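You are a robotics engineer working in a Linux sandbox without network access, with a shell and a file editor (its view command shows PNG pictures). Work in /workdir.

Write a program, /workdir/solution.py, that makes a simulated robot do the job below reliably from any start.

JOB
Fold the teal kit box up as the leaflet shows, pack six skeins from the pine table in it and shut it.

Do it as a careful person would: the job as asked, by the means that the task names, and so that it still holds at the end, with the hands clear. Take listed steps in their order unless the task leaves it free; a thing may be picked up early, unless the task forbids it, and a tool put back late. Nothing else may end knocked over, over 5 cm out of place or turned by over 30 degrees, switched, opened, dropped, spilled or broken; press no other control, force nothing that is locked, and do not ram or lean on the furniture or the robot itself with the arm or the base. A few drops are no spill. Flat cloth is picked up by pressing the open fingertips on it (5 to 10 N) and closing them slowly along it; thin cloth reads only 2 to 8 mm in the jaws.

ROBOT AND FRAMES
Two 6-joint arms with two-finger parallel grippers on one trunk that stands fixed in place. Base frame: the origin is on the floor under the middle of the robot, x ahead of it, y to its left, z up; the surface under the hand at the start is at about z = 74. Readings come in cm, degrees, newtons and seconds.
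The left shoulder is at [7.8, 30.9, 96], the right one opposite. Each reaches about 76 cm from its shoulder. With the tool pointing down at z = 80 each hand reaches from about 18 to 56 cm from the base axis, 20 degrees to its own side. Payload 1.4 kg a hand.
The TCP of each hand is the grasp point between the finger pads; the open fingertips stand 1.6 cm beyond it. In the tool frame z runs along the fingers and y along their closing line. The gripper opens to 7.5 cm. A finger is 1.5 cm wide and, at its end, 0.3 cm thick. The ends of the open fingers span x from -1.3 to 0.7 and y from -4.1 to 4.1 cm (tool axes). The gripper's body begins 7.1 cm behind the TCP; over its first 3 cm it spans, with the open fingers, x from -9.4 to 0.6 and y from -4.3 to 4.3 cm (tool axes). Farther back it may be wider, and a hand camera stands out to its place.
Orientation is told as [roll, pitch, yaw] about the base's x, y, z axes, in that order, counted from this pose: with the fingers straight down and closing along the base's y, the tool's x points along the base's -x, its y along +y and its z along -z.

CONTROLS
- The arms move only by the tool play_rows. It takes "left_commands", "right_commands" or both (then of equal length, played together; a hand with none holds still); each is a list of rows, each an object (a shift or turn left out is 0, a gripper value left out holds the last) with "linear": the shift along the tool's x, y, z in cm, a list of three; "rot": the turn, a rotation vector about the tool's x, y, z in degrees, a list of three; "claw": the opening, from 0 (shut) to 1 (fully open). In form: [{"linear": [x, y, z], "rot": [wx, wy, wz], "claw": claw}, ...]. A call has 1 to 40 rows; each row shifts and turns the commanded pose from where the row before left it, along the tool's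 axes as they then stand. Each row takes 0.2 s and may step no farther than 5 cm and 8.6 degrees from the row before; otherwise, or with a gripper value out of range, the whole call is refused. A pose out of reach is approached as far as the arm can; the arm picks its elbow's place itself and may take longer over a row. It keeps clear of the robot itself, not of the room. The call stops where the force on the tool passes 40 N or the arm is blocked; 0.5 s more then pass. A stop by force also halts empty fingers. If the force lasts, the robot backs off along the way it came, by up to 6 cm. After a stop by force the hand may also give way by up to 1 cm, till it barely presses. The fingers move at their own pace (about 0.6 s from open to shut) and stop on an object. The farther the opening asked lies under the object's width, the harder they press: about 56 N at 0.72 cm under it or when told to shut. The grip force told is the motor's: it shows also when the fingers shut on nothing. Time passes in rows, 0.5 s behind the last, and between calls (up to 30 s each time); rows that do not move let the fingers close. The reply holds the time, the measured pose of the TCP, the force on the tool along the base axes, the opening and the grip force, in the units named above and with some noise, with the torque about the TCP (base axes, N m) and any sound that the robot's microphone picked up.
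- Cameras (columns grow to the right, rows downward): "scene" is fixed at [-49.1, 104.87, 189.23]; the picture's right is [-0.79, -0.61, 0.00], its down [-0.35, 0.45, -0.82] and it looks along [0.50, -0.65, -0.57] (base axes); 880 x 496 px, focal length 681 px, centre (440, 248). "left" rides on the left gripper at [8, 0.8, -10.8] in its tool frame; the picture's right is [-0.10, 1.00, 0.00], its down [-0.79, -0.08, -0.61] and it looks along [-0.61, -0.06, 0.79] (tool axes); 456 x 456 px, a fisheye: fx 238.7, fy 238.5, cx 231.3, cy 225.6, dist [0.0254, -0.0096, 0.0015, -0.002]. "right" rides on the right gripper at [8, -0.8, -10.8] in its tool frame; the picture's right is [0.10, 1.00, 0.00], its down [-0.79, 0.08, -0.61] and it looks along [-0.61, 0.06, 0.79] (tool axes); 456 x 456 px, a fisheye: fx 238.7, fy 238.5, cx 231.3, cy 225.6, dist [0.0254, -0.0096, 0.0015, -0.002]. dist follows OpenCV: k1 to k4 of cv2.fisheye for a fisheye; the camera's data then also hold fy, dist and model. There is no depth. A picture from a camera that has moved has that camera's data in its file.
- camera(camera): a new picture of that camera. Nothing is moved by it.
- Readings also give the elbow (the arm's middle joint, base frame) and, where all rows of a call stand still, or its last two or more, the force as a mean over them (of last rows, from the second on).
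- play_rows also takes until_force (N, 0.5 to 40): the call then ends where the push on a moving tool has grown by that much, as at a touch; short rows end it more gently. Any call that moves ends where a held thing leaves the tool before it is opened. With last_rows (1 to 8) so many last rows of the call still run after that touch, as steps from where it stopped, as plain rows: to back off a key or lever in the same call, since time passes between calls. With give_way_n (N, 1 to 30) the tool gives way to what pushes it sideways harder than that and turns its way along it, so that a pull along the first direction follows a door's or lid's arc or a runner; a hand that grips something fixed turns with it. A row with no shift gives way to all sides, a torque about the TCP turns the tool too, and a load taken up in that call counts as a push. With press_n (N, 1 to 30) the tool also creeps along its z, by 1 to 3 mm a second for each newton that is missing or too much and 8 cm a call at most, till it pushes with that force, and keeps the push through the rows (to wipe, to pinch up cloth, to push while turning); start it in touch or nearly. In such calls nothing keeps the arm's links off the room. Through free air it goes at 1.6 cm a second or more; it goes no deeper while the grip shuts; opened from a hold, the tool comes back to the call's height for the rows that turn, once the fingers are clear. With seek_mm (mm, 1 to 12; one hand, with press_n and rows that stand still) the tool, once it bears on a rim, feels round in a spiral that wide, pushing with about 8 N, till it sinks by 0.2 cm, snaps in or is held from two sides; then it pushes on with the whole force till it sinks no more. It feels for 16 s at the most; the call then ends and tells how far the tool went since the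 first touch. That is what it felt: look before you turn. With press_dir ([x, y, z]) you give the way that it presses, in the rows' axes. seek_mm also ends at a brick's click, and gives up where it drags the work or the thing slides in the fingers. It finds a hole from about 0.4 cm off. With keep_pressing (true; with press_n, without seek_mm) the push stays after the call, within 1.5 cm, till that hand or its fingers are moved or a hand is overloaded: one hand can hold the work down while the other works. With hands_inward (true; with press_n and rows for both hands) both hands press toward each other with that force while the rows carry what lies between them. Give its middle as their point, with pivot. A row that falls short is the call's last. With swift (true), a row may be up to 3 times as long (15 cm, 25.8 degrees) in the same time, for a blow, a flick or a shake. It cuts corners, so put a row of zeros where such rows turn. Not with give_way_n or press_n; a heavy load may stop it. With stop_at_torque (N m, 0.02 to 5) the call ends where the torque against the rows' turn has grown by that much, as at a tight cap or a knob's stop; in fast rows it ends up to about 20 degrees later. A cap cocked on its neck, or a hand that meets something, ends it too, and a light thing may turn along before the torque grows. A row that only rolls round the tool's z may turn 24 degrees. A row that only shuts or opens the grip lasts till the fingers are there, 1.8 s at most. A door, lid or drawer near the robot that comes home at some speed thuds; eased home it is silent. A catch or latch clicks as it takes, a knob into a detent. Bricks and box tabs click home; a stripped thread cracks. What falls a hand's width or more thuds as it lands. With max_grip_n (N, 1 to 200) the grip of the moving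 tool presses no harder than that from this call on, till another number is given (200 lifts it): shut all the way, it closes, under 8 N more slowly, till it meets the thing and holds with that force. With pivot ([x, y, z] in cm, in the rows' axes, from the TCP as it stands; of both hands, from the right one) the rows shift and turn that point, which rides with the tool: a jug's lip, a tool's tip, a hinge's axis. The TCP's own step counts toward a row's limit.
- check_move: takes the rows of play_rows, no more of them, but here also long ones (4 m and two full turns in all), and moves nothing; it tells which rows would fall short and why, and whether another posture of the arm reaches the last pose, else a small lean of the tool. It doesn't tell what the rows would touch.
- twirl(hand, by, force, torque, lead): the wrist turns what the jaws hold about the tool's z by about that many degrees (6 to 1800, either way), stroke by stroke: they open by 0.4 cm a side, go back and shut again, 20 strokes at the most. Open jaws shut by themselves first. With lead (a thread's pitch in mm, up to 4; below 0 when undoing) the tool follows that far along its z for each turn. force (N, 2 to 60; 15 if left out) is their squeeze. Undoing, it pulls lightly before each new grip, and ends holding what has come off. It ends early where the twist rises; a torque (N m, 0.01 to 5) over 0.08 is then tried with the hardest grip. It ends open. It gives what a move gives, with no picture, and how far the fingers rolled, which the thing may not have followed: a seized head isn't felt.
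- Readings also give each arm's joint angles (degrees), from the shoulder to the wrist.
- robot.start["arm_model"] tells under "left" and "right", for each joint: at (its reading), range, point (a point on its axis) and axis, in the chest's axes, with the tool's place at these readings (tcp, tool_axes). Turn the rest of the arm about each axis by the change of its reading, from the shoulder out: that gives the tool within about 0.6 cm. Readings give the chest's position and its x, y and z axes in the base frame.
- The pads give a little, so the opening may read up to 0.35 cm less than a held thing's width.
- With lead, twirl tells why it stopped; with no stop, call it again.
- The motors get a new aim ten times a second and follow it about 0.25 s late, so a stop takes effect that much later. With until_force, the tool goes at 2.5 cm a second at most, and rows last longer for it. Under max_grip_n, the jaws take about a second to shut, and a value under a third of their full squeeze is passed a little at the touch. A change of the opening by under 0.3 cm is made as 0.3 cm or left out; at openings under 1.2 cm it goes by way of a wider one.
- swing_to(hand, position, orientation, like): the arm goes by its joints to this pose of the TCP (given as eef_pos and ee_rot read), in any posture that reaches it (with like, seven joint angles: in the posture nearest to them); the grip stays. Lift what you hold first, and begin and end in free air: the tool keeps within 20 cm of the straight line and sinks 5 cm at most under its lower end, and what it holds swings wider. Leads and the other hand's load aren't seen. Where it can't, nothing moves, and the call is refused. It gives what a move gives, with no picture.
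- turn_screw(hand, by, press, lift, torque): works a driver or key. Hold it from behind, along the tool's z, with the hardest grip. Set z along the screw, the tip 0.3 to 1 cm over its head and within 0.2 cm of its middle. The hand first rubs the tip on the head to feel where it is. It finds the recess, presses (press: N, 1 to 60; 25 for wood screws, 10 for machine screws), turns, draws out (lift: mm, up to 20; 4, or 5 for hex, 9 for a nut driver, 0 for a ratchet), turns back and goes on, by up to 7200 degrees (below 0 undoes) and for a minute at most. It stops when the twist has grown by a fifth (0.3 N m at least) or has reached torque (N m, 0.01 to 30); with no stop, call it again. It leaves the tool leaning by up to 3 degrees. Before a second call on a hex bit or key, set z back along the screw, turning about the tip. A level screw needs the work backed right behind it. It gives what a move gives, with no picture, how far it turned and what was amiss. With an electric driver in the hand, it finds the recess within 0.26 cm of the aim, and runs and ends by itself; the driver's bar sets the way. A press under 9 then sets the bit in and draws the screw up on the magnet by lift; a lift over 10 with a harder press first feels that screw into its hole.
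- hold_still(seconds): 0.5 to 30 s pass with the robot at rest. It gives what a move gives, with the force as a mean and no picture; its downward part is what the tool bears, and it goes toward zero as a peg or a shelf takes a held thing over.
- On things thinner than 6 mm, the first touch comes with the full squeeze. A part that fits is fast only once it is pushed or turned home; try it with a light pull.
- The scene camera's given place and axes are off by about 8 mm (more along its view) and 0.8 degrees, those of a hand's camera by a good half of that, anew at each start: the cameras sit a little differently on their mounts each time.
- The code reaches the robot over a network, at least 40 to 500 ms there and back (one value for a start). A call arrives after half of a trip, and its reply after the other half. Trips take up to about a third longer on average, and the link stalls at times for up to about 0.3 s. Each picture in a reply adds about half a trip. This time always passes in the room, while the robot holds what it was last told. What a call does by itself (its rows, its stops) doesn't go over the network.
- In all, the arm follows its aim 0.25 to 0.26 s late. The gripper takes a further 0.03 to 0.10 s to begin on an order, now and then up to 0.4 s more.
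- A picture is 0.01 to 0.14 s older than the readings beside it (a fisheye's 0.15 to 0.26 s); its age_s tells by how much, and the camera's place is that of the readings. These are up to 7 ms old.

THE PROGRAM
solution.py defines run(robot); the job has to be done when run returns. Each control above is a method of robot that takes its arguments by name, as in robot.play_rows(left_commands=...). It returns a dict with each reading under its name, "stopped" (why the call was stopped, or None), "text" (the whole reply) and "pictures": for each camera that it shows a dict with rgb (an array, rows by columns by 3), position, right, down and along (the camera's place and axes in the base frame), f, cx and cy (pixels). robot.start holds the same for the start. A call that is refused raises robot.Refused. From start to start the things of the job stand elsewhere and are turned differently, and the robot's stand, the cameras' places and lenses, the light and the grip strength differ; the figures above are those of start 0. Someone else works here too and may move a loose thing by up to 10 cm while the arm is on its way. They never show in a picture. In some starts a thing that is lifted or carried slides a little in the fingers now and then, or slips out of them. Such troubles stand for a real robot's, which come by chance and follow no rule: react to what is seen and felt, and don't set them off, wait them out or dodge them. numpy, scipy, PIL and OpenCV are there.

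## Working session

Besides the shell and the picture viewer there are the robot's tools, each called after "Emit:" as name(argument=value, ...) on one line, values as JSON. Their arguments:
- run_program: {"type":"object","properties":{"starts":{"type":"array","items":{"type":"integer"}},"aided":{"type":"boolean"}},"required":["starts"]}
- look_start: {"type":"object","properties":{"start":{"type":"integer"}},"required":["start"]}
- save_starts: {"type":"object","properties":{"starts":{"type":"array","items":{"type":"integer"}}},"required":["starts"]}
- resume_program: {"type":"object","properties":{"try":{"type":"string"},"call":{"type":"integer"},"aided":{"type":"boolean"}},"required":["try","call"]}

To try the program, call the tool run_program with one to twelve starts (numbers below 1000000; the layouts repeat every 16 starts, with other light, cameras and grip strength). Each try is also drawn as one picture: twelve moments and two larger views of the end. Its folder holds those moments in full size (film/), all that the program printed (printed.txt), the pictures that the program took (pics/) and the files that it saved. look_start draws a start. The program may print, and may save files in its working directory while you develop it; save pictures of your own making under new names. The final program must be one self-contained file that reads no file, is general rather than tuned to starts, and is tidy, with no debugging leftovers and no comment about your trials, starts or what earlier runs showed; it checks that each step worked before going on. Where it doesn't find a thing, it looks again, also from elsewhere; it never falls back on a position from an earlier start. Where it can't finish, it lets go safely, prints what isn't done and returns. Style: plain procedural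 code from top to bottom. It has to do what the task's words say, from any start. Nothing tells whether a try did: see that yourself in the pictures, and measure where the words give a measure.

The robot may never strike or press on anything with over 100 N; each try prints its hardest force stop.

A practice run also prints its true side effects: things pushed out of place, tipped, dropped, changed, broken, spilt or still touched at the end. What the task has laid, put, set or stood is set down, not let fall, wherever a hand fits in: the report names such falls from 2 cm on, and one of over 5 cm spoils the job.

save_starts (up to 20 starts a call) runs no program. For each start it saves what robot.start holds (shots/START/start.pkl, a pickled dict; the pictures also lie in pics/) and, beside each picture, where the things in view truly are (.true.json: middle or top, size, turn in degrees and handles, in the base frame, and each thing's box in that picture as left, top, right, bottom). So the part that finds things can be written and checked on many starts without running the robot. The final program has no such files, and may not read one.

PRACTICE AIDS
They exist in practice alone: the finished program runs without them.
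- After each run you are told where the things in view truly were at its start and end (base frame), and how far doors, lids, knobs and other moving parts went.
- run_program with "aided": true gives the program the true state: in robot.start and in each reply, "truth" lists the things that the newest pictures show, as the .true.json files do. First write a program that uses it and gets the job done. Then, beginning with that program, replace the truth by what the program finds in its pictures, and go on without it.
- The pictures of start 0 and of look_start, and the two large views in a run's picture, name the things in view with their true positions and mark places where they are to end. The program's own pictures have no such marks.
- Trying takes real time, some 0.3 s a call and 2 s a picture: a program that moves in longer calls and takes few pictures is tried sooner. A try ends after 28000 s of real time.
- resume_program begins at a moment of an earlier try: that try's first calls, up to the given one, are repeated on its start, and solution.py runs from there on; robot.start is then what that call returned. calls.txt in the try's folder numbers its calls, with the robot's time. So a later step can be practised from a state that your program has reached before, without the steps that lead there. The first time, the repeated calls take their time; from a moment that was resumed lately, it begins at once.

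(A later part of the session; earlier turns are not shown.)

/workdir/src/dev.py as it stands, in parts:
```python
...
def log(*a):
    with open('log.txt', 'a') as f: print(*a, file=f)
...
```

Emit:
run_program(starts=[25,27,29,30,21,20,18,19,22,23,24,26], aided=true)

```text
start 25: the program ran to its end; ended at 1340 s after 798 calls; force stops 0; side effects: none; picture: runs/082_start25/film.png
truly, at the start (base frame, cm): teal kit box middle [46.7, -0.7, 74.1], turned -90.0 degrees; skein middle [46.6, 21.4, 75.3], turned -173.0 degrees; teal kit box inside top [46.8, -0.7, 74.3], turned -90.0 degrees; skein middle [35.9, -21.1, 75.3], turned -96.0 degrees; skein middle [64.6, 22.0, 75.3], turned -119.0 degrees; skein middle [41.5, -27.6, 75.3], turned 1.0 degrees; skein middle [54.9, 18.9, 75.3], turned -139.0 degrees; skein middle [49.8, -30.9, 75.3], turned 54.0 degrees; teal kit box right front ear middle [37.2, -12.8, 74.1], turned to -0.0 degrees (shut 90.0, open 0.0); leaf pair middle [37.5, 47.2, 79.5], turned 0.0 degrees; leaf pair middle [37.5, 42.0, 79.5], turned 0.0 degrees; leaf pair middle [37.5, 52.4, 79.5], turned 0.0 degrees; leaf pair middle [37.5, 36.8, 79.5], turned 0.0 degrees; teal kit box right side middle [46.7, -12.7, 74.1], turned to 0.0 degrees (shut 90.0, open 0.0); leaf stand middle [37.5, 47.2, 75.5], turned -90.0 degrees; leaf pair middle [37.5, 57.6, 79.5], turned 0.0 degrees
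truly, at the end (base frame, cm): teal kit box inside top [34.2, 0.2, 74.3], turned -89.0 degrees; leaf pair middle [37.5, 36.8, 79.5], turned 0.0 degrees; leaf pair middle [37.5, 42.0, 79.5], turned 0.0 degrees; teal kit box left side middle [33.8, 9.8, 76.5], turned to 89.8 degrees (shut 90.0, open 0.0); teal kit box left lid wing middle [34.4, 9.2, 76.7], turned to 94.1 degrees (shut 90.0, open 0.0); teal kit box right side middle [34.3, -9.5, 76.5], turned to 89.7 degrees (shut 90.0, open 0.0); teal kit box right lid wing middle [34.8, -8.9, 76.8], turned to 95.5 degrees (shut 90.0, open 0.0); leaf pair middle [37.5, 47.2, 79.5], turned 0.0 degrees; leaf stand middle [37.5, 47.2, 75.5], turned -90.0 degrees; leaf pair middle [37.5, 52.4, 79.5], turned 0.0 degrees; teal kit box lid middle [34.8, 0.2, 78.5], turned to 95.4 degrees (shut 90.0, open 0.0); teal kit box wall top middle [27.4, 0.0, 78.9], turned to 81.4 degrees (shut 90.0, open 0.0); teal kit box inner wall middle [27.8, 0.0, 76.6], turned to 97.6 degrees (shut 90.0, open 0.0); teal kit box lid flap middle [28.3, 0.0, 76.3], turned to 84.2 degrees (shut 90.0, open 0.0); teal kit box front wall middle [27.1, 0.0, 76.5], turned to 89.4 degrees (shut 90.0, open 0.0); teal kit box back wall middle [41.1, 0.3, 76.5], turned to 87.5 degrees (shut 90.0, open 0.0)
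truly, parts that move: teal kit box right front ear turns from 90 (shut) to 0 (open) degrees: -0 at the start, -69.5 to 150.5 on the way, 89.6 at the end; teal kit box right side turns from 90 (shut) to 0 (open) degrees: 0 at the start, 0 to 158.2 on the way, 89.7 at the end; teal kit box left front ear turns from 90 (shut) to 0 (open) degrees: -0 at the start, -75.2 to 151.2 on the way, 89.6 at the end; teal kit box wall top turns from 90 (shut) to 0 (open) degrees: -0 at the start, -0.3 to 98.2 on the way, 81.4 at the end; teal kit box front wall turns from 90 (shut) to 0 (open) degrees: -0 at the start, -0 to 90.6 on the way, 89.4 at the end; teal kit box left side turns from 90 (shut) to 0 (open) degrees: 0 at the start, 0 to 159.8 on the way, 89.8 at the end; teal kit box inner wall turns from 90 (shut) to 0 (open) degrees: -0 at the start, -0 to 109.8 on the way, 97.6 at the end; teal kit box left back ear turns from 90 (shut) to 0 (open) degrees: 0 at the start, -75.2 to 151 on the way, 89.4 at the end

start 27: the program ran to its end; ended at 1388 s after 787 calls; force stops 0; side effects: none; picture: runs/082_start27/film.png
truly, at the start (base frame, cm): teal kit box middle [37.2, 6.8, 74.1], turned -91.0 degrees; skein middle [50.5, 26.8, 75.3], turned -84.0 degrees; teal kit box inside top [37.4, 6.8, 74.3], turned -91.0 degrees; skein middle [27.3, -16.4, 75.3], turned -53.0 degrees; skein middle [38.5, -15.7, 75.3], turned -5.0 degrees; skein middle [48.7, -16.3, 75.3], turned 33.0 degrees; skein middle [30.5, 31.8, 75.3], turned 164.0 degrees; skein middle [39.3, 32.1, 75.3], turned -128.0 degrees; short flipper middle [33.6, -52.7, 75.0], turned -87.0 degrees; long flipper middle [24.2, -53.0, 74.9], turned -94.0 degrees; turtle tail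 middle [42.5, -50.8, 74.8], turned -90.0 degrees; teal kit box left front ear middle [28.0, 19.0, 74.1], turned to -0.0 degrees (shut 90.0, open 0.0); teal kit box left side middle [37.4, 18.8, 74.1], turned to 0.0 degrees (shut 90.0, open 0.0); teal kit box left back ear middle [46.7, 18.6, 74.1], turned to 0.0 degrees (shut 90.0, open 0.0); leaf pair middle [27.5, 46.8, 79.5], turned 0.0 degrees; short flipper middle [21.6, -63.7, 75.0], turned -87.0 degrees
truly, at the end (base frame, cm): teal kit box inside top [34.3, 5.4, 74.3], turned -91.0 degrees; teal kit box left side middle [34.3, 15.1, 76.5], turned to 89.6 degrees (shut 90.0, open 0.0); teal kit box left lid wing middle [34.8, 14.6, 76.8], turned to 90.4 degrees (shut 90.0, open 0.0); leaf pair middle [27.5, 46.8, 79.5], turned 0.0 degrees; teal kit box wall top middle [27.6, 5.5, 78.9], turned to 80.9 degrees (shut 90.0, open 0.0); teal kit box lid middle [34.9, 5.4, 78.6], turned to 94.7 degrees (shut 90.0, open 0.0); teal kit box inner wall middle [27.9, 5.5, 76.6], turned to 98.1 degrees (shut 90.0, open 0.0); teal kit box lid flap middle [28.4, 5.5, 76.4], turned to 84.9 degrees (shut 90.0, open 0.0); teal kit box front wall middle [27.2, 5.5, 76.5], turned to 89.5 degrees (shut 90.0, open 0.0); teal kit box right side middle [34.0, -4.2, 76.5], turned to 90.2 degrees (shut 90.0, open 0.0); teal kit box back wall middle [41.2, 5.3, 76.5], turned to 87.5 degrees (shut 90.0, open 0.0); leaf pair middle [27.5, 52.0, 79.5], turned 0.0 degrees; turtle tail middle [42.5, -50.8, 74.8], turned -90.0 degrees; short flipper middle [33.6, -52.7, 75.0], turned -87.0 degrees; leaflet middle [64.0, -32.2, 87.3], turned -91.0 degrees; long flipper middle [24.2, -53.0, 74.9], turned -94.0 degrees
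truly, parts that move: teal kit box left front ear turns from 90 (shut) to 0 (open) degrees: -0 at the start, -76.4 to 151.2 on the way, 89.6 at the end; teal kit box left side turns from 90 (shut) to 0 (open) degrees: 0 at the start, 0 to 160.1 on the way, 89.6 at the end; teal kit box left back ear turns from 90 (shut) to 0 (open) degrees: 0 at the start, -76.4 to 151.6 on the way, 89.4 at the end; teal kit box front wall turns from 90 (shut) to 0 (open) degrees: -0 at the start, -0.1 to 90.6 on the way, 89.5 at the end; teal kit box wall top turns from 90 (shut) to 0 (open) degrees: -0 at the start, -0.2 to 98.2 on the way, 80.9 at the end; teal kit box right side turns from 90 (shut) to 0 (open) degrees: 0 at the start, 0 to 160 on the way, 90.2 at the end; teal kit box back wall turns from 90 (shut) to 0 (open) degrees: -0 at the start, -1 to 90.5 on the way, 87.5 at the end; teal kit box right back ear turns from 90 (shut) to 0 (open) degrees: 0 at the start, -76.1 to 151.1 on the way, 89.4 at the end

start 29: the program ran to its end; ended at 1263 s after 749 calls; force stops 0; side effects: none; picture: runs/082_start29/film.png
truly, at the start (base frame, cm): teal kit box middle [39.3, -2.9, 74.1], turned -81.0 degrees; skein middle [27.8, -26.4, 75.3], turned -69.0 degrees; teal kit box inside top [39.4, -2.9, 74.3], turned -81.0 degrees; skein middle [54.0, 23.6, 75.3], turned -97.0 degrees; skein middle [27.9, 20.9, 75.3], turned -180.0 degrees; skein middle [47.5, -26.8, 75.3], turned 8.0 degrees; skein middle [44.5, 20.1, 75.3], turned -111.0 degrees; skein middle [38.9, -27.1, 75.3], turned -27.0 degrees; leaf pair middle [27.5, 42.0, 79.5], turned 0.0 degrees; leaf pair middle [27.5, 47.2, 79.5], turned 0.0 degrees; leaf pair middle [27.5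, 36.8, 79.5], turned 0.0 degrees; leaf pair middle [27.5, 52.4, 79.5], turned 0.0 degrees; leaf stand middle [27.5, 47.2, 75.5], turned -90.0 degrees; teal kit box right front ear middle [31.9, -16.3, 74.1], turned to -0.0 degrees (shut 90.0, open 0.0); teal kit box right side middle [41.2, -14.7, 74.1], turned to 0.0 degrees (shut 90.0, open 0.0); leaf pair middle [27.5, 57.6, 79.5], turned 0.0 degrees
truly, at the end (base frame, cm): teal kit box inside top [34.3, 1.4, 74.3], turned -89.0 degrees; leaf pair middle [27.5, 36.8, 79.5], turned 0.0 degrees; leaf pair middle [27.5, 42.0, 79.5], turned 0.0 degrees; teal kit box left side middle [33.9, 11.1, 76.5], turned to 90.5 degrees (shut 90.0, open 0.0); teal kit box left lid wing middle [34.4, 10.5, 76.8], turned to 93.9 degrees (shut 90.0, open 0.0); teal kit box right side middle [34.3, -8.2, 76.5], turned to 89.6 degrees (shut 90.0, open 0.0); leaf pair middle [27.5, 47.2, 79.5], turned 0.0 degrees; leaf stand middle [27.5, 47.2, 75.5], turned -90.0 degrees; teal kit box lid middle [34.8, 1.4, 78.6], turned to 94.7 degrees (shut 90.0, open 0.0); teal kit box wall top middle [27.5, 1.3, 78.9], turned to 80.5 degrees (shut 90.0, open 0.0); leaf pair middle [27.5, 52.4, 79.5], turned 0.0 degrees; teal kit box inner wall middle [27.9, 1.3, 76.7], turned to 98.5 degrees (shut 90.0, open 0.0); teal kit box lid flap middle [28.3, 1.3, 76.4], turned to 85.0 degrees (shut 90.0, open 0.0); teal kit box front wall middle [27.2, 1.3, 76.5], turned to 89.5 degrees (shut 90.0, open 0.0); teal kit box back wall middle [41.1, 1.6, 76.5], turned to 87.5 degrees (shut 90.0, open 0.0); leaf pair middle [27.5, 57.6, 79.5], turned 0.0 degrees
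truly, parts that move: teal kit box right front ear turns from 90 (shut) to 0 (open) degrees: -0 at the start, -76.4 to 151.2 on the way, 89.6 at the end; teal kit box right side turns from 90 (shut) to 0 (open) degrees: 0 at the start, 0 to 160.1 on the way, 89.6 at the end; teal kit box right back ear turns from 90 (shut) to 0 (open) degrees: 0 at the start, -76.4 to 151 on the way, 89.4 at the end; teal kit box left side turns from 90 (shut) to 0 (open) degrees: 0 at the start, 0 to 159.4 on the way, 90.5 at the end; teal kit box left front ear turns from 90 (shut) to 0 (open) degrees: -0 at the start, -74.3 to 151.5 on the way, 89.6 at the end; teal kit box left back ear turns from 90 (shut) to 0 (open) degrees: 0 at the start, -74.2 to 150.9 on the way, 89.4 at the end; teal kit box back wall turns from 90 (shut) to 0 (open) degrees: -0 at the start, -1 to 90.5 on the way, 87.5 at the end; teal kit box front wall turns from 90 (shut) to 0 (open) degrees: -0 at the start, -0 to 90.6 on the way, 89.5 at the end

start 30: the program ran to its end; ended at 1319 s after 763 calls; force stops 0; side effects: none; picture: runs/082_start30/film.png
truly, at the start (base frame, cm): teal kit box middle [37.6, -0.9, 74.1], turned -81.0 degrees; skein middle [39.2, -24.3, 75.3], turned -27.0 degrees; teal kit box inside top [37.8, -0.9, 74.3], turned -81.0 degrees; skein middle [47.1, -21.5, 75.3], turned 6.0 degrees; skein middle [30.0, -23.0, 75.3], turned -75.0 degrees; skein middle [53.0, 19.8, 75.3], turned -93.0 degrees; skein middle [29.1, 19.1, 75.3], turned -178.0 degrees; skein middle [40.4, 20.4, 75.3], turned -125.0 degrees; leaf pair middle [27.5, 52.4, 79.5], turned 0.0 degrees; leaf pair middle [27.5, 47.2, 79.5], turned 0.0 degrees; leaf pair middle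 [27.5, 57.6, 79.5], turned 0.0 degrees; leaf pair middle [27.5, 42.0, 79.5], turned 0.0 degrees; white planter middle [39.5, 59.5, 76.7], turned -90.0 degrees; leaf stand middle [27.5, 47.2, 75.5], turned -90.0 degrees; teal kit box right front ear middle [30.2, -14.3, 74.1], turned to -0.0 degrees (shut 90.0, open 0.0); teal kit box right side middle [39.6, -12.8, 74.1], turned to 0.0 degrees (shut 90.0, open 0.0)
truly, at the end (base frame, cm): teal kit box inside top [34.2, 1.3, 74.3], turned -91.0 degrees; leaf pair middle [27.5, 36.8, 79.5], turned 0.0 degrees; leaf pair middle [27.5, 42.0, 79.5], turned 0.0 degrees; teal kit box left side middle [34.1, 11.0, 76.5], turned to 89.6 degrees (shut 90.0, open 0.0); teal kit box left lid wing middle [34.6, 10.4, 76.8], turned to 92.1 degrees (shut 90.0, open 0.0); teal kit box right side middle [33.9, -8.4, 76.5], turned to 89.7 degrees (shut 90.0, open 0.0); leaf pair middle [27.5, 47.2, 79.5], turned 0.0 degrees; leaf stand middle [27.5, 47.2, 75.5], turned -90.0 degrees; teal kit box wall top middle [27.4, 1.4, 78.9], turned to 79.7 degrees (shut 90.0, open 0.0); teal kit box lid middle [34.7, 1.3, 78.6], turned to 95.0 degrees (shut 90.0, open 0.0); leaf pair middle [27.5, 52.4, 79.5], turned 0.0 degrees; teal kit box inner wall middle [27.8, 1.4, 76.7], turned to 99.3 degrees (shut 90.0, open 0.0); teal kit box lid flap middle [28.2, 1.4, 76.4], turned to 84.6 degrees (shut 90.0, open 0.0); teal kit box front wall middle [27.1, 1.4, 76.5], turned to 89.5 degrees (shut 90.0, open 0.0); teal kit box back wall middle [41.0, 1.2, 76.5], turned to 87.5 degrees (shut 90.0, open 0.0); leaflet middle [63.3, -39.5, 87.3], turned -94.0 degrees
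truly, parts that move: teal kit box right front ear turns from 90 (shut) to 0 (open) degrees: -0 at the start, -74.8 to 150.9 on the way, 89.6 at the end; teal kit box right side turns from 90 (shut) to 0 (open) degrees: 0 at the start, 0 to 159.6 on the way, 89.7 at the end; teal kit box left side turns from 90 (shut) to 0 (open) degrees: 0 at the start, 0 to 160 on the way, 89.6 at the end; teal kit box right back ear turns from 90 (shut) to 0 (open) degrees: 0 at the start, -74.7 to 151.5 on the way, 89.4 at the end; teal kit box left front ear turns from 90 (shut) to 0 (open) degrees: -0 at the start, -76.1 to 150.9 on the way, 89.6 at the end; teal kit box left back ear turns from 90 (shut) to 0 (open) degrees: 0 at the start, -76.1 to 151 on the way, 89.5 at the end; teal kit box back wall turns from 90 (shut) to 0 (open) degrees: -0 at the start, -0.8 to 90.5 on the way, 87.5 at the end; teal kit box front wall turns from 90 (shut) to 0 (open) degrees: -0 at the start, -0 to 90.6 on the way, 89.5 at the end

start 21: the program ran to its end; ended at 1332 s after 793 calls; force stops 0; side effects: none; picture: runs/082_start21/film.png
truly, at the start (base frame, cm): teal kit box middle [47.1, -2.3, 74.1], turned -88.0 degrees; skein middle [30.9, 13.0, 75.3], turned 147.0 degrees; teal kit box inside top [47.2, -2.3, 74.3], turned -88.0 degrees; skein middle [44.4, 17.7, 75.3], turned -140.0 degrees; skein middle [52.2, -22.7, 75.3], turned 16.0 degrees; skein middle [38.3, -24.4, 75.3], turned -21.0 degrees; skein middle [28.9, -29.2, 75.3], turned -46.0 degrees; skein middle [53.7, 18.0, 75.3], turned -116.0 degrees; leaf pair middle [32.5, 42.2, 79.5], turned 0.0 degrees; leaf pair middle [32.5, 47.4, 79.5], turned 0.0 degrees; leaf pair middle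 [32.5, 37.0, 79.5], turned 0.0 degrees; leaf pair middle [32.5, 52.6, 79.5], turned 0.0 degrees; leaf stand middle [32.5, 42.2, 75.5], turned -90.0 degrees; leaf pair middle [32.5, 31.8, 79.5], turned 0.0 degrees; white planter middle [44.5, 54.5, 76.7], turned -90.0 degrees; teal kit box right front ear middle [38.0, -14.6, 74.1], turned to -0.0 degrees (shut 90.0, open 0.0)
truly, at the end (base frame, cm): teal kit box inside top [34.4, 0.8, 74.3], turned -89.0 degrees; leaf pair middle [32.5, 31.8, 79.5], turned 0.0 degrees; leaf pair middle [32.5, 37.0, 79.5], turned 0.0 degrees; leaf pair middle [32.5, 42.2, 79.5], turned 0.0 degrees; teal kit box left side middle [34.1, 10.5, 76.5], turned to 89.7 degrees (shut 90.0, open 0.0); teal kit box left lid wing middle [34.5, 9.8, 76.8], turned to 95.4 degrees (shut 90.0, open 0.0); leaf stand middle [32.5, 42.2, 75.5], turned -90.0 degrees; teal kit box right side middle [34.4, -8.9, 76.5], turned to 89.6 degrees (shut 90.0, open 0.0); leaf pair middle [32.5, 47.4, 79.5], turned 0.0 degrees; teal kit box lid middle [34.9, 0.8, 78.6], turned to 94.8 degrees (shut 90.0, open 0.0); teal kit box wall top middle [27.6, 0.7, 78.9], turned to 81.4 degrees (shut 90.0, open 0.0); leaf pair middle [32.5, 52.6, 79.5], turned 0.0 degrees; teal kit box inner wall middle [28.0, 0.7, 76.6], turned to 97.6 degrees (shut 90.0, open 0.0); teal kit box lid flap middle [28.4, 0.7, 76.4], turned to 84.9 degrees (shut 90.0, open 0.0); teal kit box front wall middle [27.3, 0.7, 76.5], turned to 89.4 degrees (shut 90.0, open 0.0); teal kit box back wall middle [41.2, 0.9, 76.5], turned to 87.5 degrees (shut 90.0, open 0.0)
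truly, parts that move: teal kit box right front ear turns from 90 (shut) to 0 (open) degrees: -0 at the start, -74.5 to 150.9 on the way, 89.6 at the end; teal kit box left front ear turns from 90 (shut) to 0 (open) degrees: -0 at the start, -77.1 to 151.1 on the way, 89.6 at the end; teal kit box left side turns from 90 (shut) to 0 (open) degrees: 0 at the start, 0 to 160.3 on the way, 89.7 at the end; teal kit box right side turns from 90 (shut) to 0 (open) degrees: 0 at the start, 0 to 159.5 on the way, 89.6 at the end; teal kit box front wall turns from 90 (shut) to 0 (open) degrees: -0 at the start, -0 to 90.6 on the way, 89.4 at the end; teal kit box wall top turns from 90 (shut) to 0 (open) degrees: -0 at the start, -0.3 to 98.3 on the way, 81.4 at the end; teal kit box inner wall turns from 90 (shut) to 0 (open) degrees: 0 at the start, 0 to 109.6 on the way, 97.6 at the end; teal kit box left back ear turns from 90 (shut) to 0 (open) degrees: 0 at the start, -77 to 151.1 on the way, 89.4 at the end

start 20: the program ran to its end; ended at 1672 s after 846 calls; force stops 0; side effects: none; picture: runs/082_start20/film.png
truly, at the start (base frame, cm): teal kit box middle [41.4, -5.2, 74.1], turned -118.0 degrees; skein middle [61.7, 10.8, 75.3], turned -101.0 degrees; teal kit box inside top [41.6, -5.3, 74.3], turned -118.0 degrees; skein middle [39.4, -27.3, 75.3], turned -83.0 degrees; skein middle [64.7, 3.4, 75.3], turned -172.0 degrees; skein middle [47.4, -33.9, 75.3], turned -48.0 degrees; skein middle [56.2, -31.9, 75.3], turned 17.0 degrees; skein middle [45.4, 17.5, 75.3], turned 161.0 degrees; leaf pair middle [37.5, 42.2, 79.5], turned 0.0 degrees; leaf pair middle [37.5, 37.0, 79.5], turned 0.0 degrees; leaf pair middle [37.5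, 47.4, 79.5], turned 0.0 degrees; leaf pair middle [37.5, 31.8, 79.5], turned 0.0 degrees; long flipper middle [34.2, -68.0, 74.9], turned -94.0 degrees; leaf stand middle [37.5, 42.2, 75.5], turned -90.0 degrees; leaf pair middle [37.5, 52.6, 79.5], turned 0.0 degrees; short flipper middle [43.6, -67.7, 75.0], turned -87.0 degrees
truly, at the end (base frame, cm): teal kit box middle [34.2, 1.2, 74.1], turned -90.0 degrees; teal kit box inside top [34.3, 1.2, 74.3], turned -90.0 degrees; leaf pair middle [37.5, 31.8, 79.5], turned 0.0 degrees; leaf pair middle [37.5, 37.0, 79.5], turned 0.0 degrees; leaf pair middle [37.5, 42.2, 79.5], turned 0.0 degrees; teal kit box left side middle [34.2, 10.9, 76.5], turned to 89.7 degrees (shut 90.0, open 0.0); teal kit box left lid wing middle [34.7, 10.4, 76.7], turned to 92.0 degrees (shut 90.0, open 0.0); leaf stand middle [37.5, 42.2, 75.5], turned -90.0 degrees; teal kit box right side middle [34.1, -8.4, 76.5], turned to 89.9 degrees (shut 90.0, open 0.0); leaf pair middle [37.5, 47.4, 79.5], turned 0.0 degrees; teal kit box wall top middle [27.6, 1.3, 78.9], turned to 81.3 degrees (shut 90.0, open 0.0); teal kit box lid middle [34.9, 1.2, 78.5], turned to 95.4 degrees (shut 90.0, open 0.0); leaf pair middle [37.5, 52.6, 79.5], turned 0.0 degrees; teal kit box inner wall middle [27.9, 1.3, 76.6], turned to 97.7 degrees (shut 90.0, open 0.0); teal kit box front wall middle [27.2, 1.3, 76.5], turned to 89.5 degrees (shut 90.0, open 0.0); teal kit box lid flap middle [28.4, 1.3, 76.3], turned to 84.2 degrees (shut 90.0, open 0.0)
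truly, parts that move: teal kit box left front ear turns from 90 (shut) to 0 (open) degrees: -0 at the start, -74.8 to 151.3 on the way, 89.6 at the end; teal kit box right side turns from 90 (shut) to 0 (open) degrees: 0 at the start, 0 to 160.4 on the way, 89.9 at the end; teal kit box right back ear turns from 90 (shut) to 0 (open) degrees: 0 at the start, -76.5 to 151.5 on the way, 89.4 at the end; teal kit box right front ear turns from 90 (shut) to 0 (open) degrees: -0 at the start, -77.6 to 151 on the way, 89.6 at the end; teal kit box left side turns from 90 (shut) to 0 (open) degrees: 0 at the start, 0 to 159.6 on the way, 89.7 at the end; teal kit box front wall turns from 90 (shut) to 0 (open) degrees: -0 at the start, -0 to 90.6 on the way, 89.5 at the end; teal kit box wall top turns from 90 (shut) to 0 (open) degrees: -0 at the start, -0 to 98.6 on the way, 81.3 at the end; teal kit box inner wall turns from 90 (shut) to 0 (open) degrees: -0 at the start, -0 to 111.7 on the way, 97.7 at the end

start 18: the program ran to its end; ended at 1324 s after 767 calls; force stops 0; side effects: none; picture: runs/082_start18/film.png
truly, at the start (base frame, cm): teal kit box middle [32.5, -4.9, 74.1], turned -97.0 degrees; skein middle [47.7, -28.4, 75.3], turned -8.0 degrees; teal kit box inside top [32.6, -4.9, 74.3], turned -97.0 degrees; skein middle [41.2, 15.8, 75.3], turned -141.0 degrees; skein middle [27.2, -29.0, 75.3], turned -44.0 degrees; skein middle [32.3, 14.8, 75.3], turned -171.0 degrees; skein middle [62.3, 9.3, 75.3], turned -82.0 degrees; skein middle [36.8, -28.5, 75.3], turned -7.0 degrees; leaf pair middle [27.5, 42.2, 79.5], turned 0.0 degrees; leaf pair middle [27.5, 47.4, 79.5], turned 0.0 degrees; leaf pair middle [27.5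, 37.0, 79.5], turned 0.0 degrees; leaf pair middle [27.5, 52.6, 79.5], turned 0.0 degrees; leaf stand middle [27.5, 42.2, 75.5], turned -90.0 degrees; leaf pair middle [27.5, 31.8, 79.5], turned 0.0 degrees; teal kit box right side middle [30.9, -16.8, 74.1], turned to 0.0 degrees (shut 90.0, open 0.0); teal kit box right back ear middle [40.1, -17.9, 74.1], turned to 0.0 degrees (shut 90.0, open 0.0)
truly, at the end (base frame, cm): teal kit box inside top [34.3, 0.4, 74.3], turned -90.0 degrees; leaf pair middle [27.5, 31.8, 79.5], turned 0.0 degrees; leaf pair middle [27.5, 37.0, 79.5], turned 0.0 degrees; leaf pair middle [27.5, 42.2, 79.5], turned 0.0 degrees; teal kit box left side middle [34.2, 10.0, 76.5], turned to 90.1 degrees (shut 90.0, open 0.0); teal kit box left lid wing middle [34.6, 9.4, 76.8], turned to 94.6 degrees (shut 90.0, open 0.0); leaf stand middle [27.5, 42.2, 75.5], turned -90.0 degrees; teal kit box right side middle [34.1, -9.3, 76.5], turned to 89.5 degrees (shut 90.0, open 0.0); leaf pair middle [27.5, 47.4, 79.5], turned 0.0 degrees; teal kit box wall top middle [27.6, 0.4, 78.9], turned to 80.7 degrees (shut 90.0, open 0.0); leaf pair middle [27.5, 52.6, 79.5], turned 0.0 degrees; teal kit box lid middle [34.9, 0.4, 78.6], turned to 94.7 degrees (shut 90.0, open 0.0); teal kit box inner wall middle [27.9, 0.4, 76.7], turned to 98.3 degrees (shut 90.0, open 0.0); teal kit box lid flap middle [28.4, 0.4, 76.4], turned to 85.0 degrees (shut 90.0, open 0.0); teal kit box front wall middle [27.2, 0.4, 76.5], turned to 89.5 degrees (shut 90.0, open 0.0); teal kit box back wall middle [41.2, 0.4, 76.5], turned to 87.5 degrees (shut 90.0, open 0.0)
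truly, parts that move: teal kit box right side turns from 90 (shut) to 0 (open) degrees: 0 at the start, 0 to 159.6 on the way, 89.5 at the end; teal kit box right back ear turns from 90 (shut) to 0 (open) degrees: 0 at the start, -74.7 to 150.9 on the way, 89.4 at the end; teal kit box right front ear turns from 90 (shut) to 0 (open) degrees: -0 at the start, -74.8 to 150.8 on the way, 89.6 at the end; teal kit box right lid wing turns from 90 (shut) to 0 (open) degrees: 0 at the start, -0.8 to 161 on the way, 94.2 at the end; teal kit box left side turns from 90 (shut) to 0 (open) degrees: 0 at the start, 0 to 160.3 on the way, 90.1 at the end; teal kit box left back ear turns from 90 (shut) to 0 (open) degrees: 0 at the start, -77.1 to 151.3 on the way, 89.4 at the end; teal kit box back wall turns from 90 (shut) to 0 (open) degrees: -0 at the start, -0.9 to 90.5 on the way, 87.5 at the end; teal kit box left front ear turns from 90 (shut) to 0 (open) degrees: -0 at the start, -77.1 to 150.8 on the way, 89.6 at the end

start 19: the program ran to its end; ended at 1462 s after 760 calls; force stops 0; side effects: none; picture: runs/082_start19/film.png
truly, at the start (base frame, cm): teal kit box middle [39.6, -1.9, 74.1], turned -110.0 degrees; skein middle [29.2, -20.4, 75.3], turned -94.0 degrees; teal kit box inside top [39.7, -1.9, 74.3], turned -110.0 degrees; skein middle [50.9, -26.3, 75.3], turned 29.0 degrees; skein middle [28.3, 20.6, 75.3], turned -148.0 degrees; skein middle [40.6, -24.9, 75.3], turned -34.0 degrees; skein middle [48.2, 21.3, 75.3], turned -133.0 degrees; skein middle [69.5, 10.7, 75.3], turned -111.0 degrees; teal kit box left front ear middle [34.6, 12.6, 74.1], turned to -0.0 degrees (shut 90.0, open 0.0); teal kit box left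 side middle [43.6, 9.4, 74.1], turned to 0.0 degrees (shut 90.0, open 0.0); teal kit box front wall middle [30.8, 1.2, 74.1], turned to -0.0 degrees (shut 90.0, open 0.0); teal kit box wall top middle [28.3, 2.1, 74.1], turned to -0.0 degrees (shut 90.0, open 0.0); teal kit box inner wall middle [25.8, 3.0, 74.1], turned to -0.0 degrees (shut 90.0, open 0.0); leaf pair middle [32.5, 36.8, 79.5], turned 0.0 degrees; teal kit box right front ear middle [26.6, -10.0, 74.1], turned to -0.0 degrees (shut 90.0, open 0.0); teal kit box left back ear middle [52.3, 6.3, 74.1], turned to 0.0 degrees (shut 90.0, open 0.0)
truly, at the end (base frame, cm): teal kit box inside top [34.2, 0.9, 74.3], turned -91.0 degrees; leaf pair middle [32.5, 36.8, 79.5], turned 0.0 degrees; leaf pair middle [32.5, 42.0, 79.5], turned 0.0 degrees; teal kit box left side middle [34.2, 10.6, 76.5], turned to 89.4 degrees (shut 90.0, open 0.0); teal kit box left lid wing middle [34.6, 10.0, 76.9], turned to 93.2 degrees (shut 90.0, open 0.0); teal kit box right side middle [33.8, -8.8, 76.5], turned to 89.5 degrees (shut 90.0, open 0.0); teal kit box right lid wing middle [34.3, -8.2, 76.9], turned to 93.9 degrees (shut 90.0, open 0.0); leaf pair middle [32.5, 47.2, 79.5], turned 0.0 degrees; leaf stand middle [32.5, 47.2, 75.5], turned -90.0 degrees; leaf pair middle [32.5, 52.4, 79.5], turned 0.0 degrees; teal kit box wall top middle [27.4, 1.0, 78.9], turned to 81.1 degrees (shut 90.0, open 0.0); teal kit box lid middle [34.7, 0.9, 78.7], turned to 93.8 degrees (shut 90.0, open 0.0); teal kit box lid flap middle [28.2, 1.0, 76.7], turned to 85.8 degrees (shut 90.0, open 0.0); teal kit box inner wall middle [27.8, 1.0, 76.6], turned to 97.9 degrees (shut 90.0, open 0.0); teal kit box front wall middle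 [27.1, 1.0, 76.5], turned to 89.5 degrees (shut 90.0, open 0.0); teal kit box back wall middle [41.0, 0.7, 76.5], turned to 87.4 degrees (shut 90.0, open 0.0)
truly, parts that move: teal kit box left front ear turns from 90 (shut) to 0 (open) degrees: -0 at the start, -77.2 to 150.8 on the way, 89.6 at the end; teal kit box left side turns from 90 (shut) to 0 (open) degrees: 0 at the start, 0 to 160.4 on the way, 89.4 at the end; teal kit box front wall turns from 90 (shut) to 0 (open) degrees: -0 at the start, -0 to 90.6 on the way, 89.5 at the end; teal kit box wall top turns from 90 (shut) to 0 (open) degrees: -0 at the start, -0.4 to 97.8 on the way, 81.1 at the end; teal kit box inner wall turns from 90 (shut) to 0 (open) degrees: -0 at the start, -0 to 109.8 on the way, 97.9 at the end; teal kit box right front ear turns from 90 (shut) to 0 (open) degrees: -0 at the start, -76.8 to 150.9 on the way, 89.6 at the end; teal kit box left back ear turns from 90 (shut) to 0 (open) degrees: 0 at the start, -77.2 to 151.8 on the way, 89.6 at the end; teal kit box right side turns from 90 (shut) to 0 (open) degrees: 0 at the start, 0 to 160.2 on the way, 89.5 at the end

start 22: the program ran to its end; ended at 1774 s after 953 calls; force stops 0; side effects: none; picture: runs/082_start22/film.png
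truly, at the start (base frame, cm): teal kit box middle [32.4, -3.8, 74.1], turned -96.0 degrees; skein middle [61.5, 10.8, 75.3], turned -134.0 degrees; teal kit box inside top [32.6, -3.8, 74.3], turned -96.0 degrees; skein middle [39.5, -28.5, 75.3], turned -20.0 degrees; skein middle [29.8, 15.1, 75.3], turned 171.0 degrees; skein middle [31.6, -27.8, 75.3], turned -54.0 degrees; skein middle [42.7, 17.7, 75.3], turned -147.0 degrees; skein middle [47.1, -33.2, 75.3], turned 12.0 degrees; leaf pair middle [27.5, 42.2, 79.5], turned 0.0 degrees; leaf pair middle [27.5, 47.4, 79.5], turned 0.0 degrees; leaf pair middle [27.5, 37.0, 79.5], turned 0.0 degrees; teal kit box right side middle [31.1, -15.7, 74.1], turned to 0.0 degrees (shut 90.0, open 0.0); leaf pair middle [27.5, 52.6, 79.5], turned 0.0 degrees; teal kit box right back ear middle [40.3, -16.7, 74.1], turned to 0.0 degrees (shut 90.0, open 0.0); leaf pair middle [27.5, 31.8, 79.5], turned 0.0 degrees; leaf stand middle [27.5, 42.2, 75.5], turned -90.0 degrees
truly, at the end (base frame, cm): teal kit box inside top [33.9, -0.1, 74.3], turned -88.0 degrees; leaf pair middle [27.5, 31.8, 79.5], turned 0.0 degrees; leaf pair middle [27.5, 37.0, 79.5], turned 0.0 degrees; leaf pair middle [27.5, 42.2, 79.5], turned 0.0 degrees; teal kit box left side middle [33.4, 9.5, 76.5], turned to 90.2 degrees (shut 90.0, open 0.0); teal kit box right side middle [34.0, -9.8, 76.5], turned to 89.5 degrees (shut 90.0, open 0.0); teal kit box left lid wing middle [33.9, 8.9, 77.0], turned to 95.0 degrees (shut 90.0, open 0.0); teal kit box right lid wing middle [34.4, -9.3, 77.0], turned to 90.7 degrees (shut 90.0, open 0.0); leaf stand middle [27.5, 42.2, 75.5], turned -90.0 degrees; leaf pair middle [27.5, 47.4, 79.5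], turned 0.0 degrees; leaf pair middle [27.5, 52.6, 79.5], turned 0.0 degrees; teal kit box lid middle [34.4, -0.1, 78.7], turned to 93.6 degrees (shut 90.0, open 0.0); teal kit box wall top middle [27.1, -0.3, 78.9], turned to 83.2 degrees (shut 90.0, open 0.0); teal kit box lid flap middle [27.9, -0.3, 76.7], turned to 86.1 degrees (shut 90.0, open 0.0); teal kit box inner wall middle [27.5, -0.3, 76.6], turned to 95.8 degrees (shut 90.0, open 0.0); teal kit box front wall middle [26.8, -0.3, 76.5], turned to 89.4 degrees (shut 90.0, open 0.0)
truly, parts that move: teal kit box right side turns from 90 (shut) to 0 (open) degrees: 0 at the start, 0 to 159.7 on the way, 89.5 at the end; teal kit box right back ear turns from 90 (shut) to 0 (open) degrees: 0 at the start, -75.1 to 151.6 on the way, 89.4 at the end; teal kit box right front ear turns from 90 (shut) to 0 (open) degrees: -0 at the start, -75.1 to 151.3 on the way, 89.6 at the end; teal kit box left side turns from 90 (shut) to 0 (open) degrees: 0 at the start, 0 to 160.4 on the way, 90.2 at the end; teal kit box left back ear turns from 90 (shut) to 0 (open) degrees: 0 at the start, -77.5 to 150.9 on the way, 89.4 at the end; teal kit box back wall turns from 90 (shut) to 0 (open) degrees: -0 at the start, -0.9 to 90.5 on the way, 87.4 at the end; teal kit box left front ear turns from 90 (shut) to 0 (open) degrees: -0 at the start, -77.5 to 150.8 on the way, 89.6 at the end; teal kit box left lid wing turns from 90 (shut) to 0 (open) degrees: 0 at the start, -1.2 to 161.7 on the way, 95 at the end

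start 23: the program ran to its end; ended at 1456 s after 731 calls; force stops 0; side effects: none; picture: runs/082_start23/film.png
truly, at the start (base frame, cm): teal kit box middle [38.8, 3.0, 74.1], turned -88.0 degrees; skein middle [23.3, -20.6, 75.3], turned -82.0 degrees; teal kit box inside top [39.0, 3.0, 74.3], turned -88.0 degrees; skein middle [47.6, 26.2, 75.3], turned -132.0 degrees; skein middle [30.4, 23.2, 75.3], turned -168.0 degrees; skein middle [47.4, -24.0, 75.3], turned 50.0 degrees; skein middle [39.3, 24.1, 75.3], turned -139.0 degrees; skein middle [30.8, -19.7, 75.3], turned -31.0 degrees; teal kit box left side middle [38.5, 15.0, 74.1], turned to 0.0 degrees (shut 90.0, open 0.0); teal kit box left front ear middle [29.0, 14.7, 74.1], turned to -0.0 degrees (shut 90.0, open 0.0); teal kit box right side middle [39.2, -9.0, 74.1], turned to 0.0 degrees (shut 90.0, open 0.0); teal kit box right front ear middle [29.7, -9.3, 74.1], turned to -0.0 degrees (shut 90.0, open 0.0); teal kit box left back ear middle [47.7, 15.3, 74.1], turned to 0.0 degrees (shut 90.0, open 0.0); teal kit box right back ear middle [48.4, -8.7, 74.1], turned to 0.0 degrees (shut 90.0, open 0.0); teal kit box front wall middle [29.5, 2.7, 74.1], turned to -0.0 degrees (shut 90.0, open 0.0); teal kit box wall top middle [26.8, 2.7, 74.1], turned to -0.0 degrees (shut 90.0, open 0.0)
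truly, at the end (base frame, cm): teal kit box inside top [34.2, 0.7, 74.3], turned -91.0 degrees; leaf pair middle [27.5, 41.8, 79.5], turned 0.0 degrees; teal kit box left side middle [34.2, 10.4, 76.5], turned to 89.8 degrees (shut 90.0, open 0.0); teal kit box left lid wing middle [34.7, 9.8, 76.8], turned to 94.6 degrees (shut 90.0, open 0.0); teal kit box right side middle [33.9, -8.9, 76.5], turned to 89.6 degrees (shut 90.0, open 0.0); leaf pair middle [27.5, 47.0, 79.5], turned 0.0 degrees; teal kit box wall top middle [27.4, 0.8, 78.9], turned to 81.0 degrees (shut 90.0, open 0.0); leaf pair middle [27.5, 52.2, 79.5], turned 0.0 degrees; teal kit box lid middle [34.7, 0.7, 78.6], turned to 94.8 degrees (shut 90.0, open 0.0); teal kit box inner wall middle [27.8, 0.8, 76.6], turned to 98.0 degrees (shut 90.0, open 0.0); teal kit box lid flap middle [28.3, 0.8, 76.4], turned to 84.9 degrees (shut 90.0, open 0.0); teal kit box front wall middle [27.1, 0.9, 76.5], turned to 89.5 degrees (shut 90.0, open 0.0); leaf stand middle [27.5, 52.2, 75.5], turned -90.0 degrees; teal kit box back wall middle [41.1, 0.6, 76.5], turned to 87.5 degrees (shut 90.0, open 0.0); leaf pair middle [27.5, 57.4, 79.5], turned 0.0 degrees; leaflet middle [63.8, -39.0, 87.3], turned -92.0 degrees
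truly, parts that move: teal kit box left side turns from 90 (shut) to 0 (open) degrees: 0 at the start, 0 to 160.1 on the way, 89.8 at the end; teal kit box left front ear turns from 90 (shut) to 0 (open) degrees: -0 at the start, -76.3 to 151.5 on the way, 89.6 at the end; teal kit box right side turns from 90 (shut) to 0 (open) degrees: 0 at the start, 0 to 160 on the way, 89.6 at the end; teal kit box right front ear turns from 90 (shut) to 0 (open) degrees: -0 at the start, -76.1 to 151 on the way, 89.6 at the end; teal kit box left back ear turns from 90 (shut) to 0 (open) degrees: 0 at the start, -76.3 to 151.3 on the way, 89.4 at the end; teal kit box right back ear turns from 90 (shut) to 0 (open) degrees: 0 at the start, -76.1 to 150.9 on the way, 89.4 at the end; teal kit box front wall turns from 90 (shut) to 0 (open) degrees: -0 at the start, -0 to 90.6 on the way, 89.5 at the end; teal kit box wall top turns from 90 (shut) to 0 (open) degrees: -0 at the start, -0.3 to 98.3 on the way, 81 at the end

start 24: the program ran to its end; ended at 1276 s after 790 calls; force stops 0; side effects: none; picture: runs/082_start24/film.png
truly, at the start (base frame, cm): teal kit box middle [36.8, -2.6, 74.1], turned -85.0 degrees; skein middle [54.0, 17.4, 75.3], turned -85.0 degrees; teal kit box inside top [37.0, -2.6, 74.3], turned -85.0 degrees; skein middle [35.5, -32.7, 75.3], turned -12.0 degrees; skein middle [46.3, -30.7, 75.3], turned 2.0 degrees; skein middle [27.8, -30.8, 75.3], turned -63.0 degrees; skein middle [44.5, 14.6, 75.4], turned -140.0 degrees; skein middle [35.1, 17.0, 75.3], turned -178.0 degrees; leaf pair middle [27.5, 42.2, 79.5], turned 0.0 degrees; leaf pair middle [27.5, 47.4, 79.5], turned 0.0 degrees; leaf pair middle [27.5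, 37.0, 79.5], turned 0.0 degrees; leaf pair middle [27.5, 52.6, 79.5], turned 0.0 degrees; leaf stand middle [27.5, 42.2, 75.5], turned -90.0 degrees; leaf pair middle [27.5, 31.8, 79.5], turned 0.0 degrees; teal kit box right side middle [37.9, -14.6, 74.1], turned to 0.0 degrees (shut 90.0, open 0.0); white planter middle [39.5, 54.5, 76.7], turned -90.0 degrees
truly, at the end (base frame, cm): teal kit box inside top [34.1, 0.2, 74.3], turned -91.0 degrees; leaf pair middle [27.5, 31.8, 79.5], turned 0.0 degrees; leaf pair middle [27.5, 37.0, 79.5], turned 0.0 degrees; leaf pair middle [27.5, 42.2, 79.5], turned 0.0 degrees; teal kit box left side middle [34.0, 9.9, 76.5], turned to 90.0 degrees (shut 90.0, open 0.0); teal kit box left lid wing middle [34.5, 9.3, 76.9], turned to 93.4 degrees (shut 90.0, open 0.0); teal kit box right side middle [33.8, -9.4, 76.5], turned to 89.7 degrees (shut 90.0, open 0.0); leaf stand middle [27.5, 42.2, 75.5], turned -90.0 degrees; teal kit box right lid wing middle [34.3, -8.9, 76.9], turned to 93.5 degrees (shut 90.0, open 0.0); leaf pair middle [27.5, 47.4, 79.5], turned 0.0 degrees; teal kit box wall top middle [27.3, 0.3, 78.9], turned to 81.1 degrees (shut 90.0, open 0.0); teal kit box lid middle [34.6, 0.2, 78.6], turned to 94.3 degrees (shut 90.0, open 0.0); leaf pair middle [27.5, 52.6, 79.5], turned 0.0 degrees; teal kit box inner wall middle [27.7, 0.3, 76.6], turned to 97.9 degrees (shut 90.0, open 0.0); teal kit box lid flap middle [28.1, 0.3, 76.5], turned to 85.4 degrees (shut 90.0, open 0.0); teal kit box front wall middle [27.0, 0.3, 76.5], turned to 89.5 degrees (shut 90.0, open 0.0)
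truly, parts that move: teal kit box right side turns from 90 (shut) to 0 (open) degrees: 0 at the start, 0 to 160.4 on the way, 89.7 at the end; teal kit box right front ear turns from 90 (shut) to 0 (open) degrees: -0 at the start, -77.4 to 151.1 on the way, 89.6 at the end; teal kit box right back ear turns from 90 (shut) to 0 (open) degrees: 0 at the start, -77.4 to 151 on the way, 89.4 at the end; teal kit box left side turns from 90 (shut) to 0 (open) degrees: -0 at the start, -0 to 159.8 on the way, 90 at the end; teal kit box left back ear turns from 90 (shut) to 0 (open) degrees: -0 at the start, -75.5 to 151.1 on the way, 89.4 at the end; teal kit box back wall turns from 90 (shut) to 0 (open) degrees: 0 at the start, -0.9 to 90.5 on the way, 87.4 at the end; teal kit box left front ear turns from 90 (shut) to 0 (open) degrees: -0 at the start, -75.5 to 150.6 on the way, 89.6 at the end; teal kit box front wall turns from 90 (shut) to 0 (open) degrees: -0 at the start, -0 to 90.6 on the way, 89.5 at the end

start 26: the program ran to its end; ended at 1324 s after 831 calls; force stops 0; side effects: none; picture: runs/082_start26/film.png
truly, at the start (base frame, cm): teal kit box middle [31.9, 6.9, 74.1], turned -95.0 degrees; skein middle [36.8, -20.1, 75.3], turned -8.0 degrees; teal kit box inside top [32.1, 6.9, 74.3], turned -95.0 degrees; skein middle [44.7, -22.2, 75.3], turned 25.0 degrees; skein middle [36.7, 27.1, 75.3], turned 170.0 degrees; skein middle [44.9, 26.3, 75.3], turned -143.0 degrees; skein middle [55.2, 25.4, 75.3], turned -120.0 degrees; skein middle [21.8, -16.5, 75.3], turned -42.0 degrees; teal kit box left side middle [33.1, 18.9, 74.1], turned to 0.0 degrees (shut 90.0, open 0.0); teal kit box right side middle [30.8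, -5.0, 74.1], turned to 0.0 degrees (shut 90.0, open 0.0); teal kit box right back ear middle [40.0, -5.9, 74.1], turned to 0.0 degrees (shut 90.0, open 0.0); teal kit box left front ear middle [23.6, 19.8, 74.1], turned to -0.0 degrees (shut 90.0, open 0.0); teal kit box left back ear middle [42.2, 18.0, 74.1], turned to 0.0 degrees (shut 90.0, open 0.0); teal kit box right front ear middle [21.3, -4.1, 74.1], turned to -0.0 degrees (shut 90.0, open 0.0); leaf pair middle [27.5, 41.8, 79.5], turned 0.0 degrees; teal kit box right lid wing middle [49.1, -5.7, 74.1], turned to 0.0 degrees (shut 90.0, open 0.0)
truly, at the end (base frame, cm): teal kit box inside top [34.5, 1.4, 74.3], turned -91.0 degrees; leaf pair middle [27.5, 41.8, 79.5], turned 0.0 degrees; teal kit box left side middle [34.4, 11.0, 76.5], turned to 90.5 degrees (shut 90.0, open 0.0); teal kit box left lid wing middle [34.9, 10.4, 76.8], turned to 94.4 degrees (shut 90.0, open 0.0); teal kit box right side middle [34.3, -8.3, 76.5], turned to 89.8 degrees (shut 90.0, open 0.0); leaf pair middle [27.5, 47.0, 79.5], turned 0.0 degrees; teal kit box wall top middle [27.7, 1.4, 78.9], turned to 81.3 degrees (shut 90.0, open 0.0); teal kit box lid middle [35.1, 1.4, 78.6], turned to 94.7 degrees (shut 90.0, open 0.0); leaf pair middle [27.5, 52.2, 79.5], turned 0.0 degrees; teal kit box inner wall middle [28.1, 1.4, 76.6], turned to 97.8 degrees (shut 90.0, open 0.0); teal kit box lid flap middle [28.6, 1.4, 76.4], turned to 85.0 degrees (shut 90.0, open 0.0); teal kit box front wall middle [27.4, 1.4, 76.5], turned to 89.5 degrees (shut 90.0, open 0.0); leaf stand middle [27.5, 52.2, 75.5], turned -90.0 degrees; teal kit box back wall middle [41.4, 1.3, 76.5], turned to 87.5 degrees (shut 90.0, open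 0.0); leaflet middle [63.0, -35.3, 87.3], turned -87.0 degrees; leaf pair middle [27.5, 57.4, 79.5], turned 0.0 degrees
truly, parts that move: teal kit box left side turns from 90 (shut) to 0 (open) degrees: 0 at the start, 0 to 159.9 on the way, 90.5 at the end; teal kit box right side turns from 90 (shut) to 0 (open) degrees: 0 at the start, 0 to 159.7 on the way, 89.8 at the end; teal kit box right back ear turns from 90 (shut) to 0 (open) degrees: 0 at the start, -75 to 151.6 on the way, 89.4 at the end; teal kit box left front ear turns from 90 (shut) to 0 (open) degrees: -0 at the start, -75.7 to 150.8 on the way, 89.6 at the end; teal kit box left back ear turns from 90 (shut) to 0 (open) degrees: 0 at the start, -75.7 to 150.6 on the way, 89.4 at the end; teal kit box right front ear turns from 90 (shut) to 0 (open) degrees: -0 at the start, -75.1 to 150.5 on the way, 89.6 at the end; teal kit box right lid wing turns from 90 (shut) to 0 (open) degrees: 0 at the start, -0.9 to 163.5 on the way, 95.3 at the end; teal kit box front wall turns from 90 (shut) to 0 (open) degrees: -0 at the start, -0 to 90.6 on the way, 89.5 at the end
```

```bash
cd /workdir; cp -r src src_082
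cat > dev/sum.sh <<'EOF'
#!/bin/bash
# sum.sh RUN : troubles of each start
for d in /workdir/runs/$1*; do echo "== $(basename $d) $(tail -1 $d/log.txt | cut -c1-80)"; grep -E "BACKOFF|GAVE|LIMIT" -B1 $d/log.txt | grep -vE '^--' | sed -E 's/ e-?[0-9.]+,-?[0-9.]+,-?[0-9.]+//g' | grep -E "${2:-BACKOFF|GAVE}" | cut -c1-150; grep INSIDE $d/log.txt | tail -1 | sed 's/.*true/   in/' | cut -c1-160; done
EOF
chmod +x dev/sum.sh; dev/sum.sh 082
```

```text
== 082_start18 FINISHED
   in -2.7,5.8,0.2,0.0 2.9,0.3,0.2,0.0 2.8,6.2,0.2,0.0 2.7,-5.6,0.2,0.0 -2.8,-6.0,0.2,0.0 -2.1,-0.3,0.2,0.0
== 082_start19 FINISHED
   in -2.6,0.2,0.2,0.0 -2.4,-5.7,0.2,0.0 -2.7,5.9,0.2,0.0 2.8,5.9,0.2,0.0 2.8,-6.5,0.2,0.0 2.6,-0.4,0.2,0.0
== 082_start20 FINISHED
   in -2.5,5.6,0.2,0.0 2.1,0.3,0.2,0.0 2.5,6.5,0.2,0.0 2.7,-5.8,0.2,0.0 -2.8,-6.4,0.2,0.0 -3.2,-0.3,0.2,0.0
== 082_start21 FINISHED
   in -2.6,5.8,0.2,0.0 -2.6,-5.9,0.2,0.0 2.7,-0.1,0.2,0.0 2.8,-6.2,0.2,0.0 2.7,5.8,0.2,0.0 -2.3,-0.1,0.2,0.0
== 082_start22 FINISHED
   in -1.8,0.0,0.2,0.0 -2.8,5.9,0.2,0.0 2.6,5.8,0.2,0.0 2.8,-6.4,0.2,0.0 3.1,-0.3,0.2,0.0 -2.1,-6.1,0.2,0.0
== 082_start23 FINISHED
   in -2.5,-5.9,0.2,0.0 2.5,6.0,0.2,0.0 2.8,-5.8,0.2,0.0 2.8,0.2,0.2,0.0 -2.7,6.0,0.2,0.0 -2.0,-0.1,0.2,0.0
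== 082_start24 FINISHED
   in -2.5,5.8,0.2,0.0 2.7,0.1,0.2,0.0 2.7,5.9,0.2,0.0 2.5,-5.7,0.2,0.0 -2.6,-5.9,0.2,0.0 -2.2,0.0,0.2,0.0
== 082_start25 FINISHED
   in -2.2,-6.1,0.2,0.0 -2.1,-0.2,0.2,0.0 -2.6,5.7,0.2,0.0 2.6,5.7,0.2,0.0 3.0,-6.2,0.2,0.0 2.8,-0.1,0.2,0.0
== 082_start26 FINISHED
   BACKOFF Mishap('no skein in the jaws')
   in -2.0,-6.0,0.2,0.0 -2.2,-0.3,0.2,0.0 2.5,5.8,0.2,0.0 2.8,-6.0,0.2,0.0 2.8,0.0,0.2,0.0 -2.5,5.6,0.2,0.0
== 082_start27 FINISHED
   BACKOFF Mishap('the skein is not where it was')
   in 2.5,-5.7,0.2,0.0 -2.4,-6.0,0.2,0.0 -2.2,0.0,0.2,0.0 2.6,5.8,0.2,0.0 2.9,0.1,0.2,0.0 -2.4,5.8,0.2,0.0
== 082_start29 FINISHED
   in -2.5,5.6,0.2,0.0 3.0,0.2,0.2,0.0 2.5,6.0,0.2,0.0 2.4,-5.5,0.2,0.0 -3.0,-6.1,0.2,0.0 -2.3,-0.2,0.2,0.0
== 082_start30 FINISHED
   BACKOFF Mishap('no skein in the jaws')
   in -2.5,5.8,0.2,0.0 2.8,0.4,0.2,0.0 2.5,6.6,0.2,0.0 2.5,-5.5,0.2,0.0 -3.2,-5.8,0.2,0.0 -2.3,0.0,0.2,0.0
```

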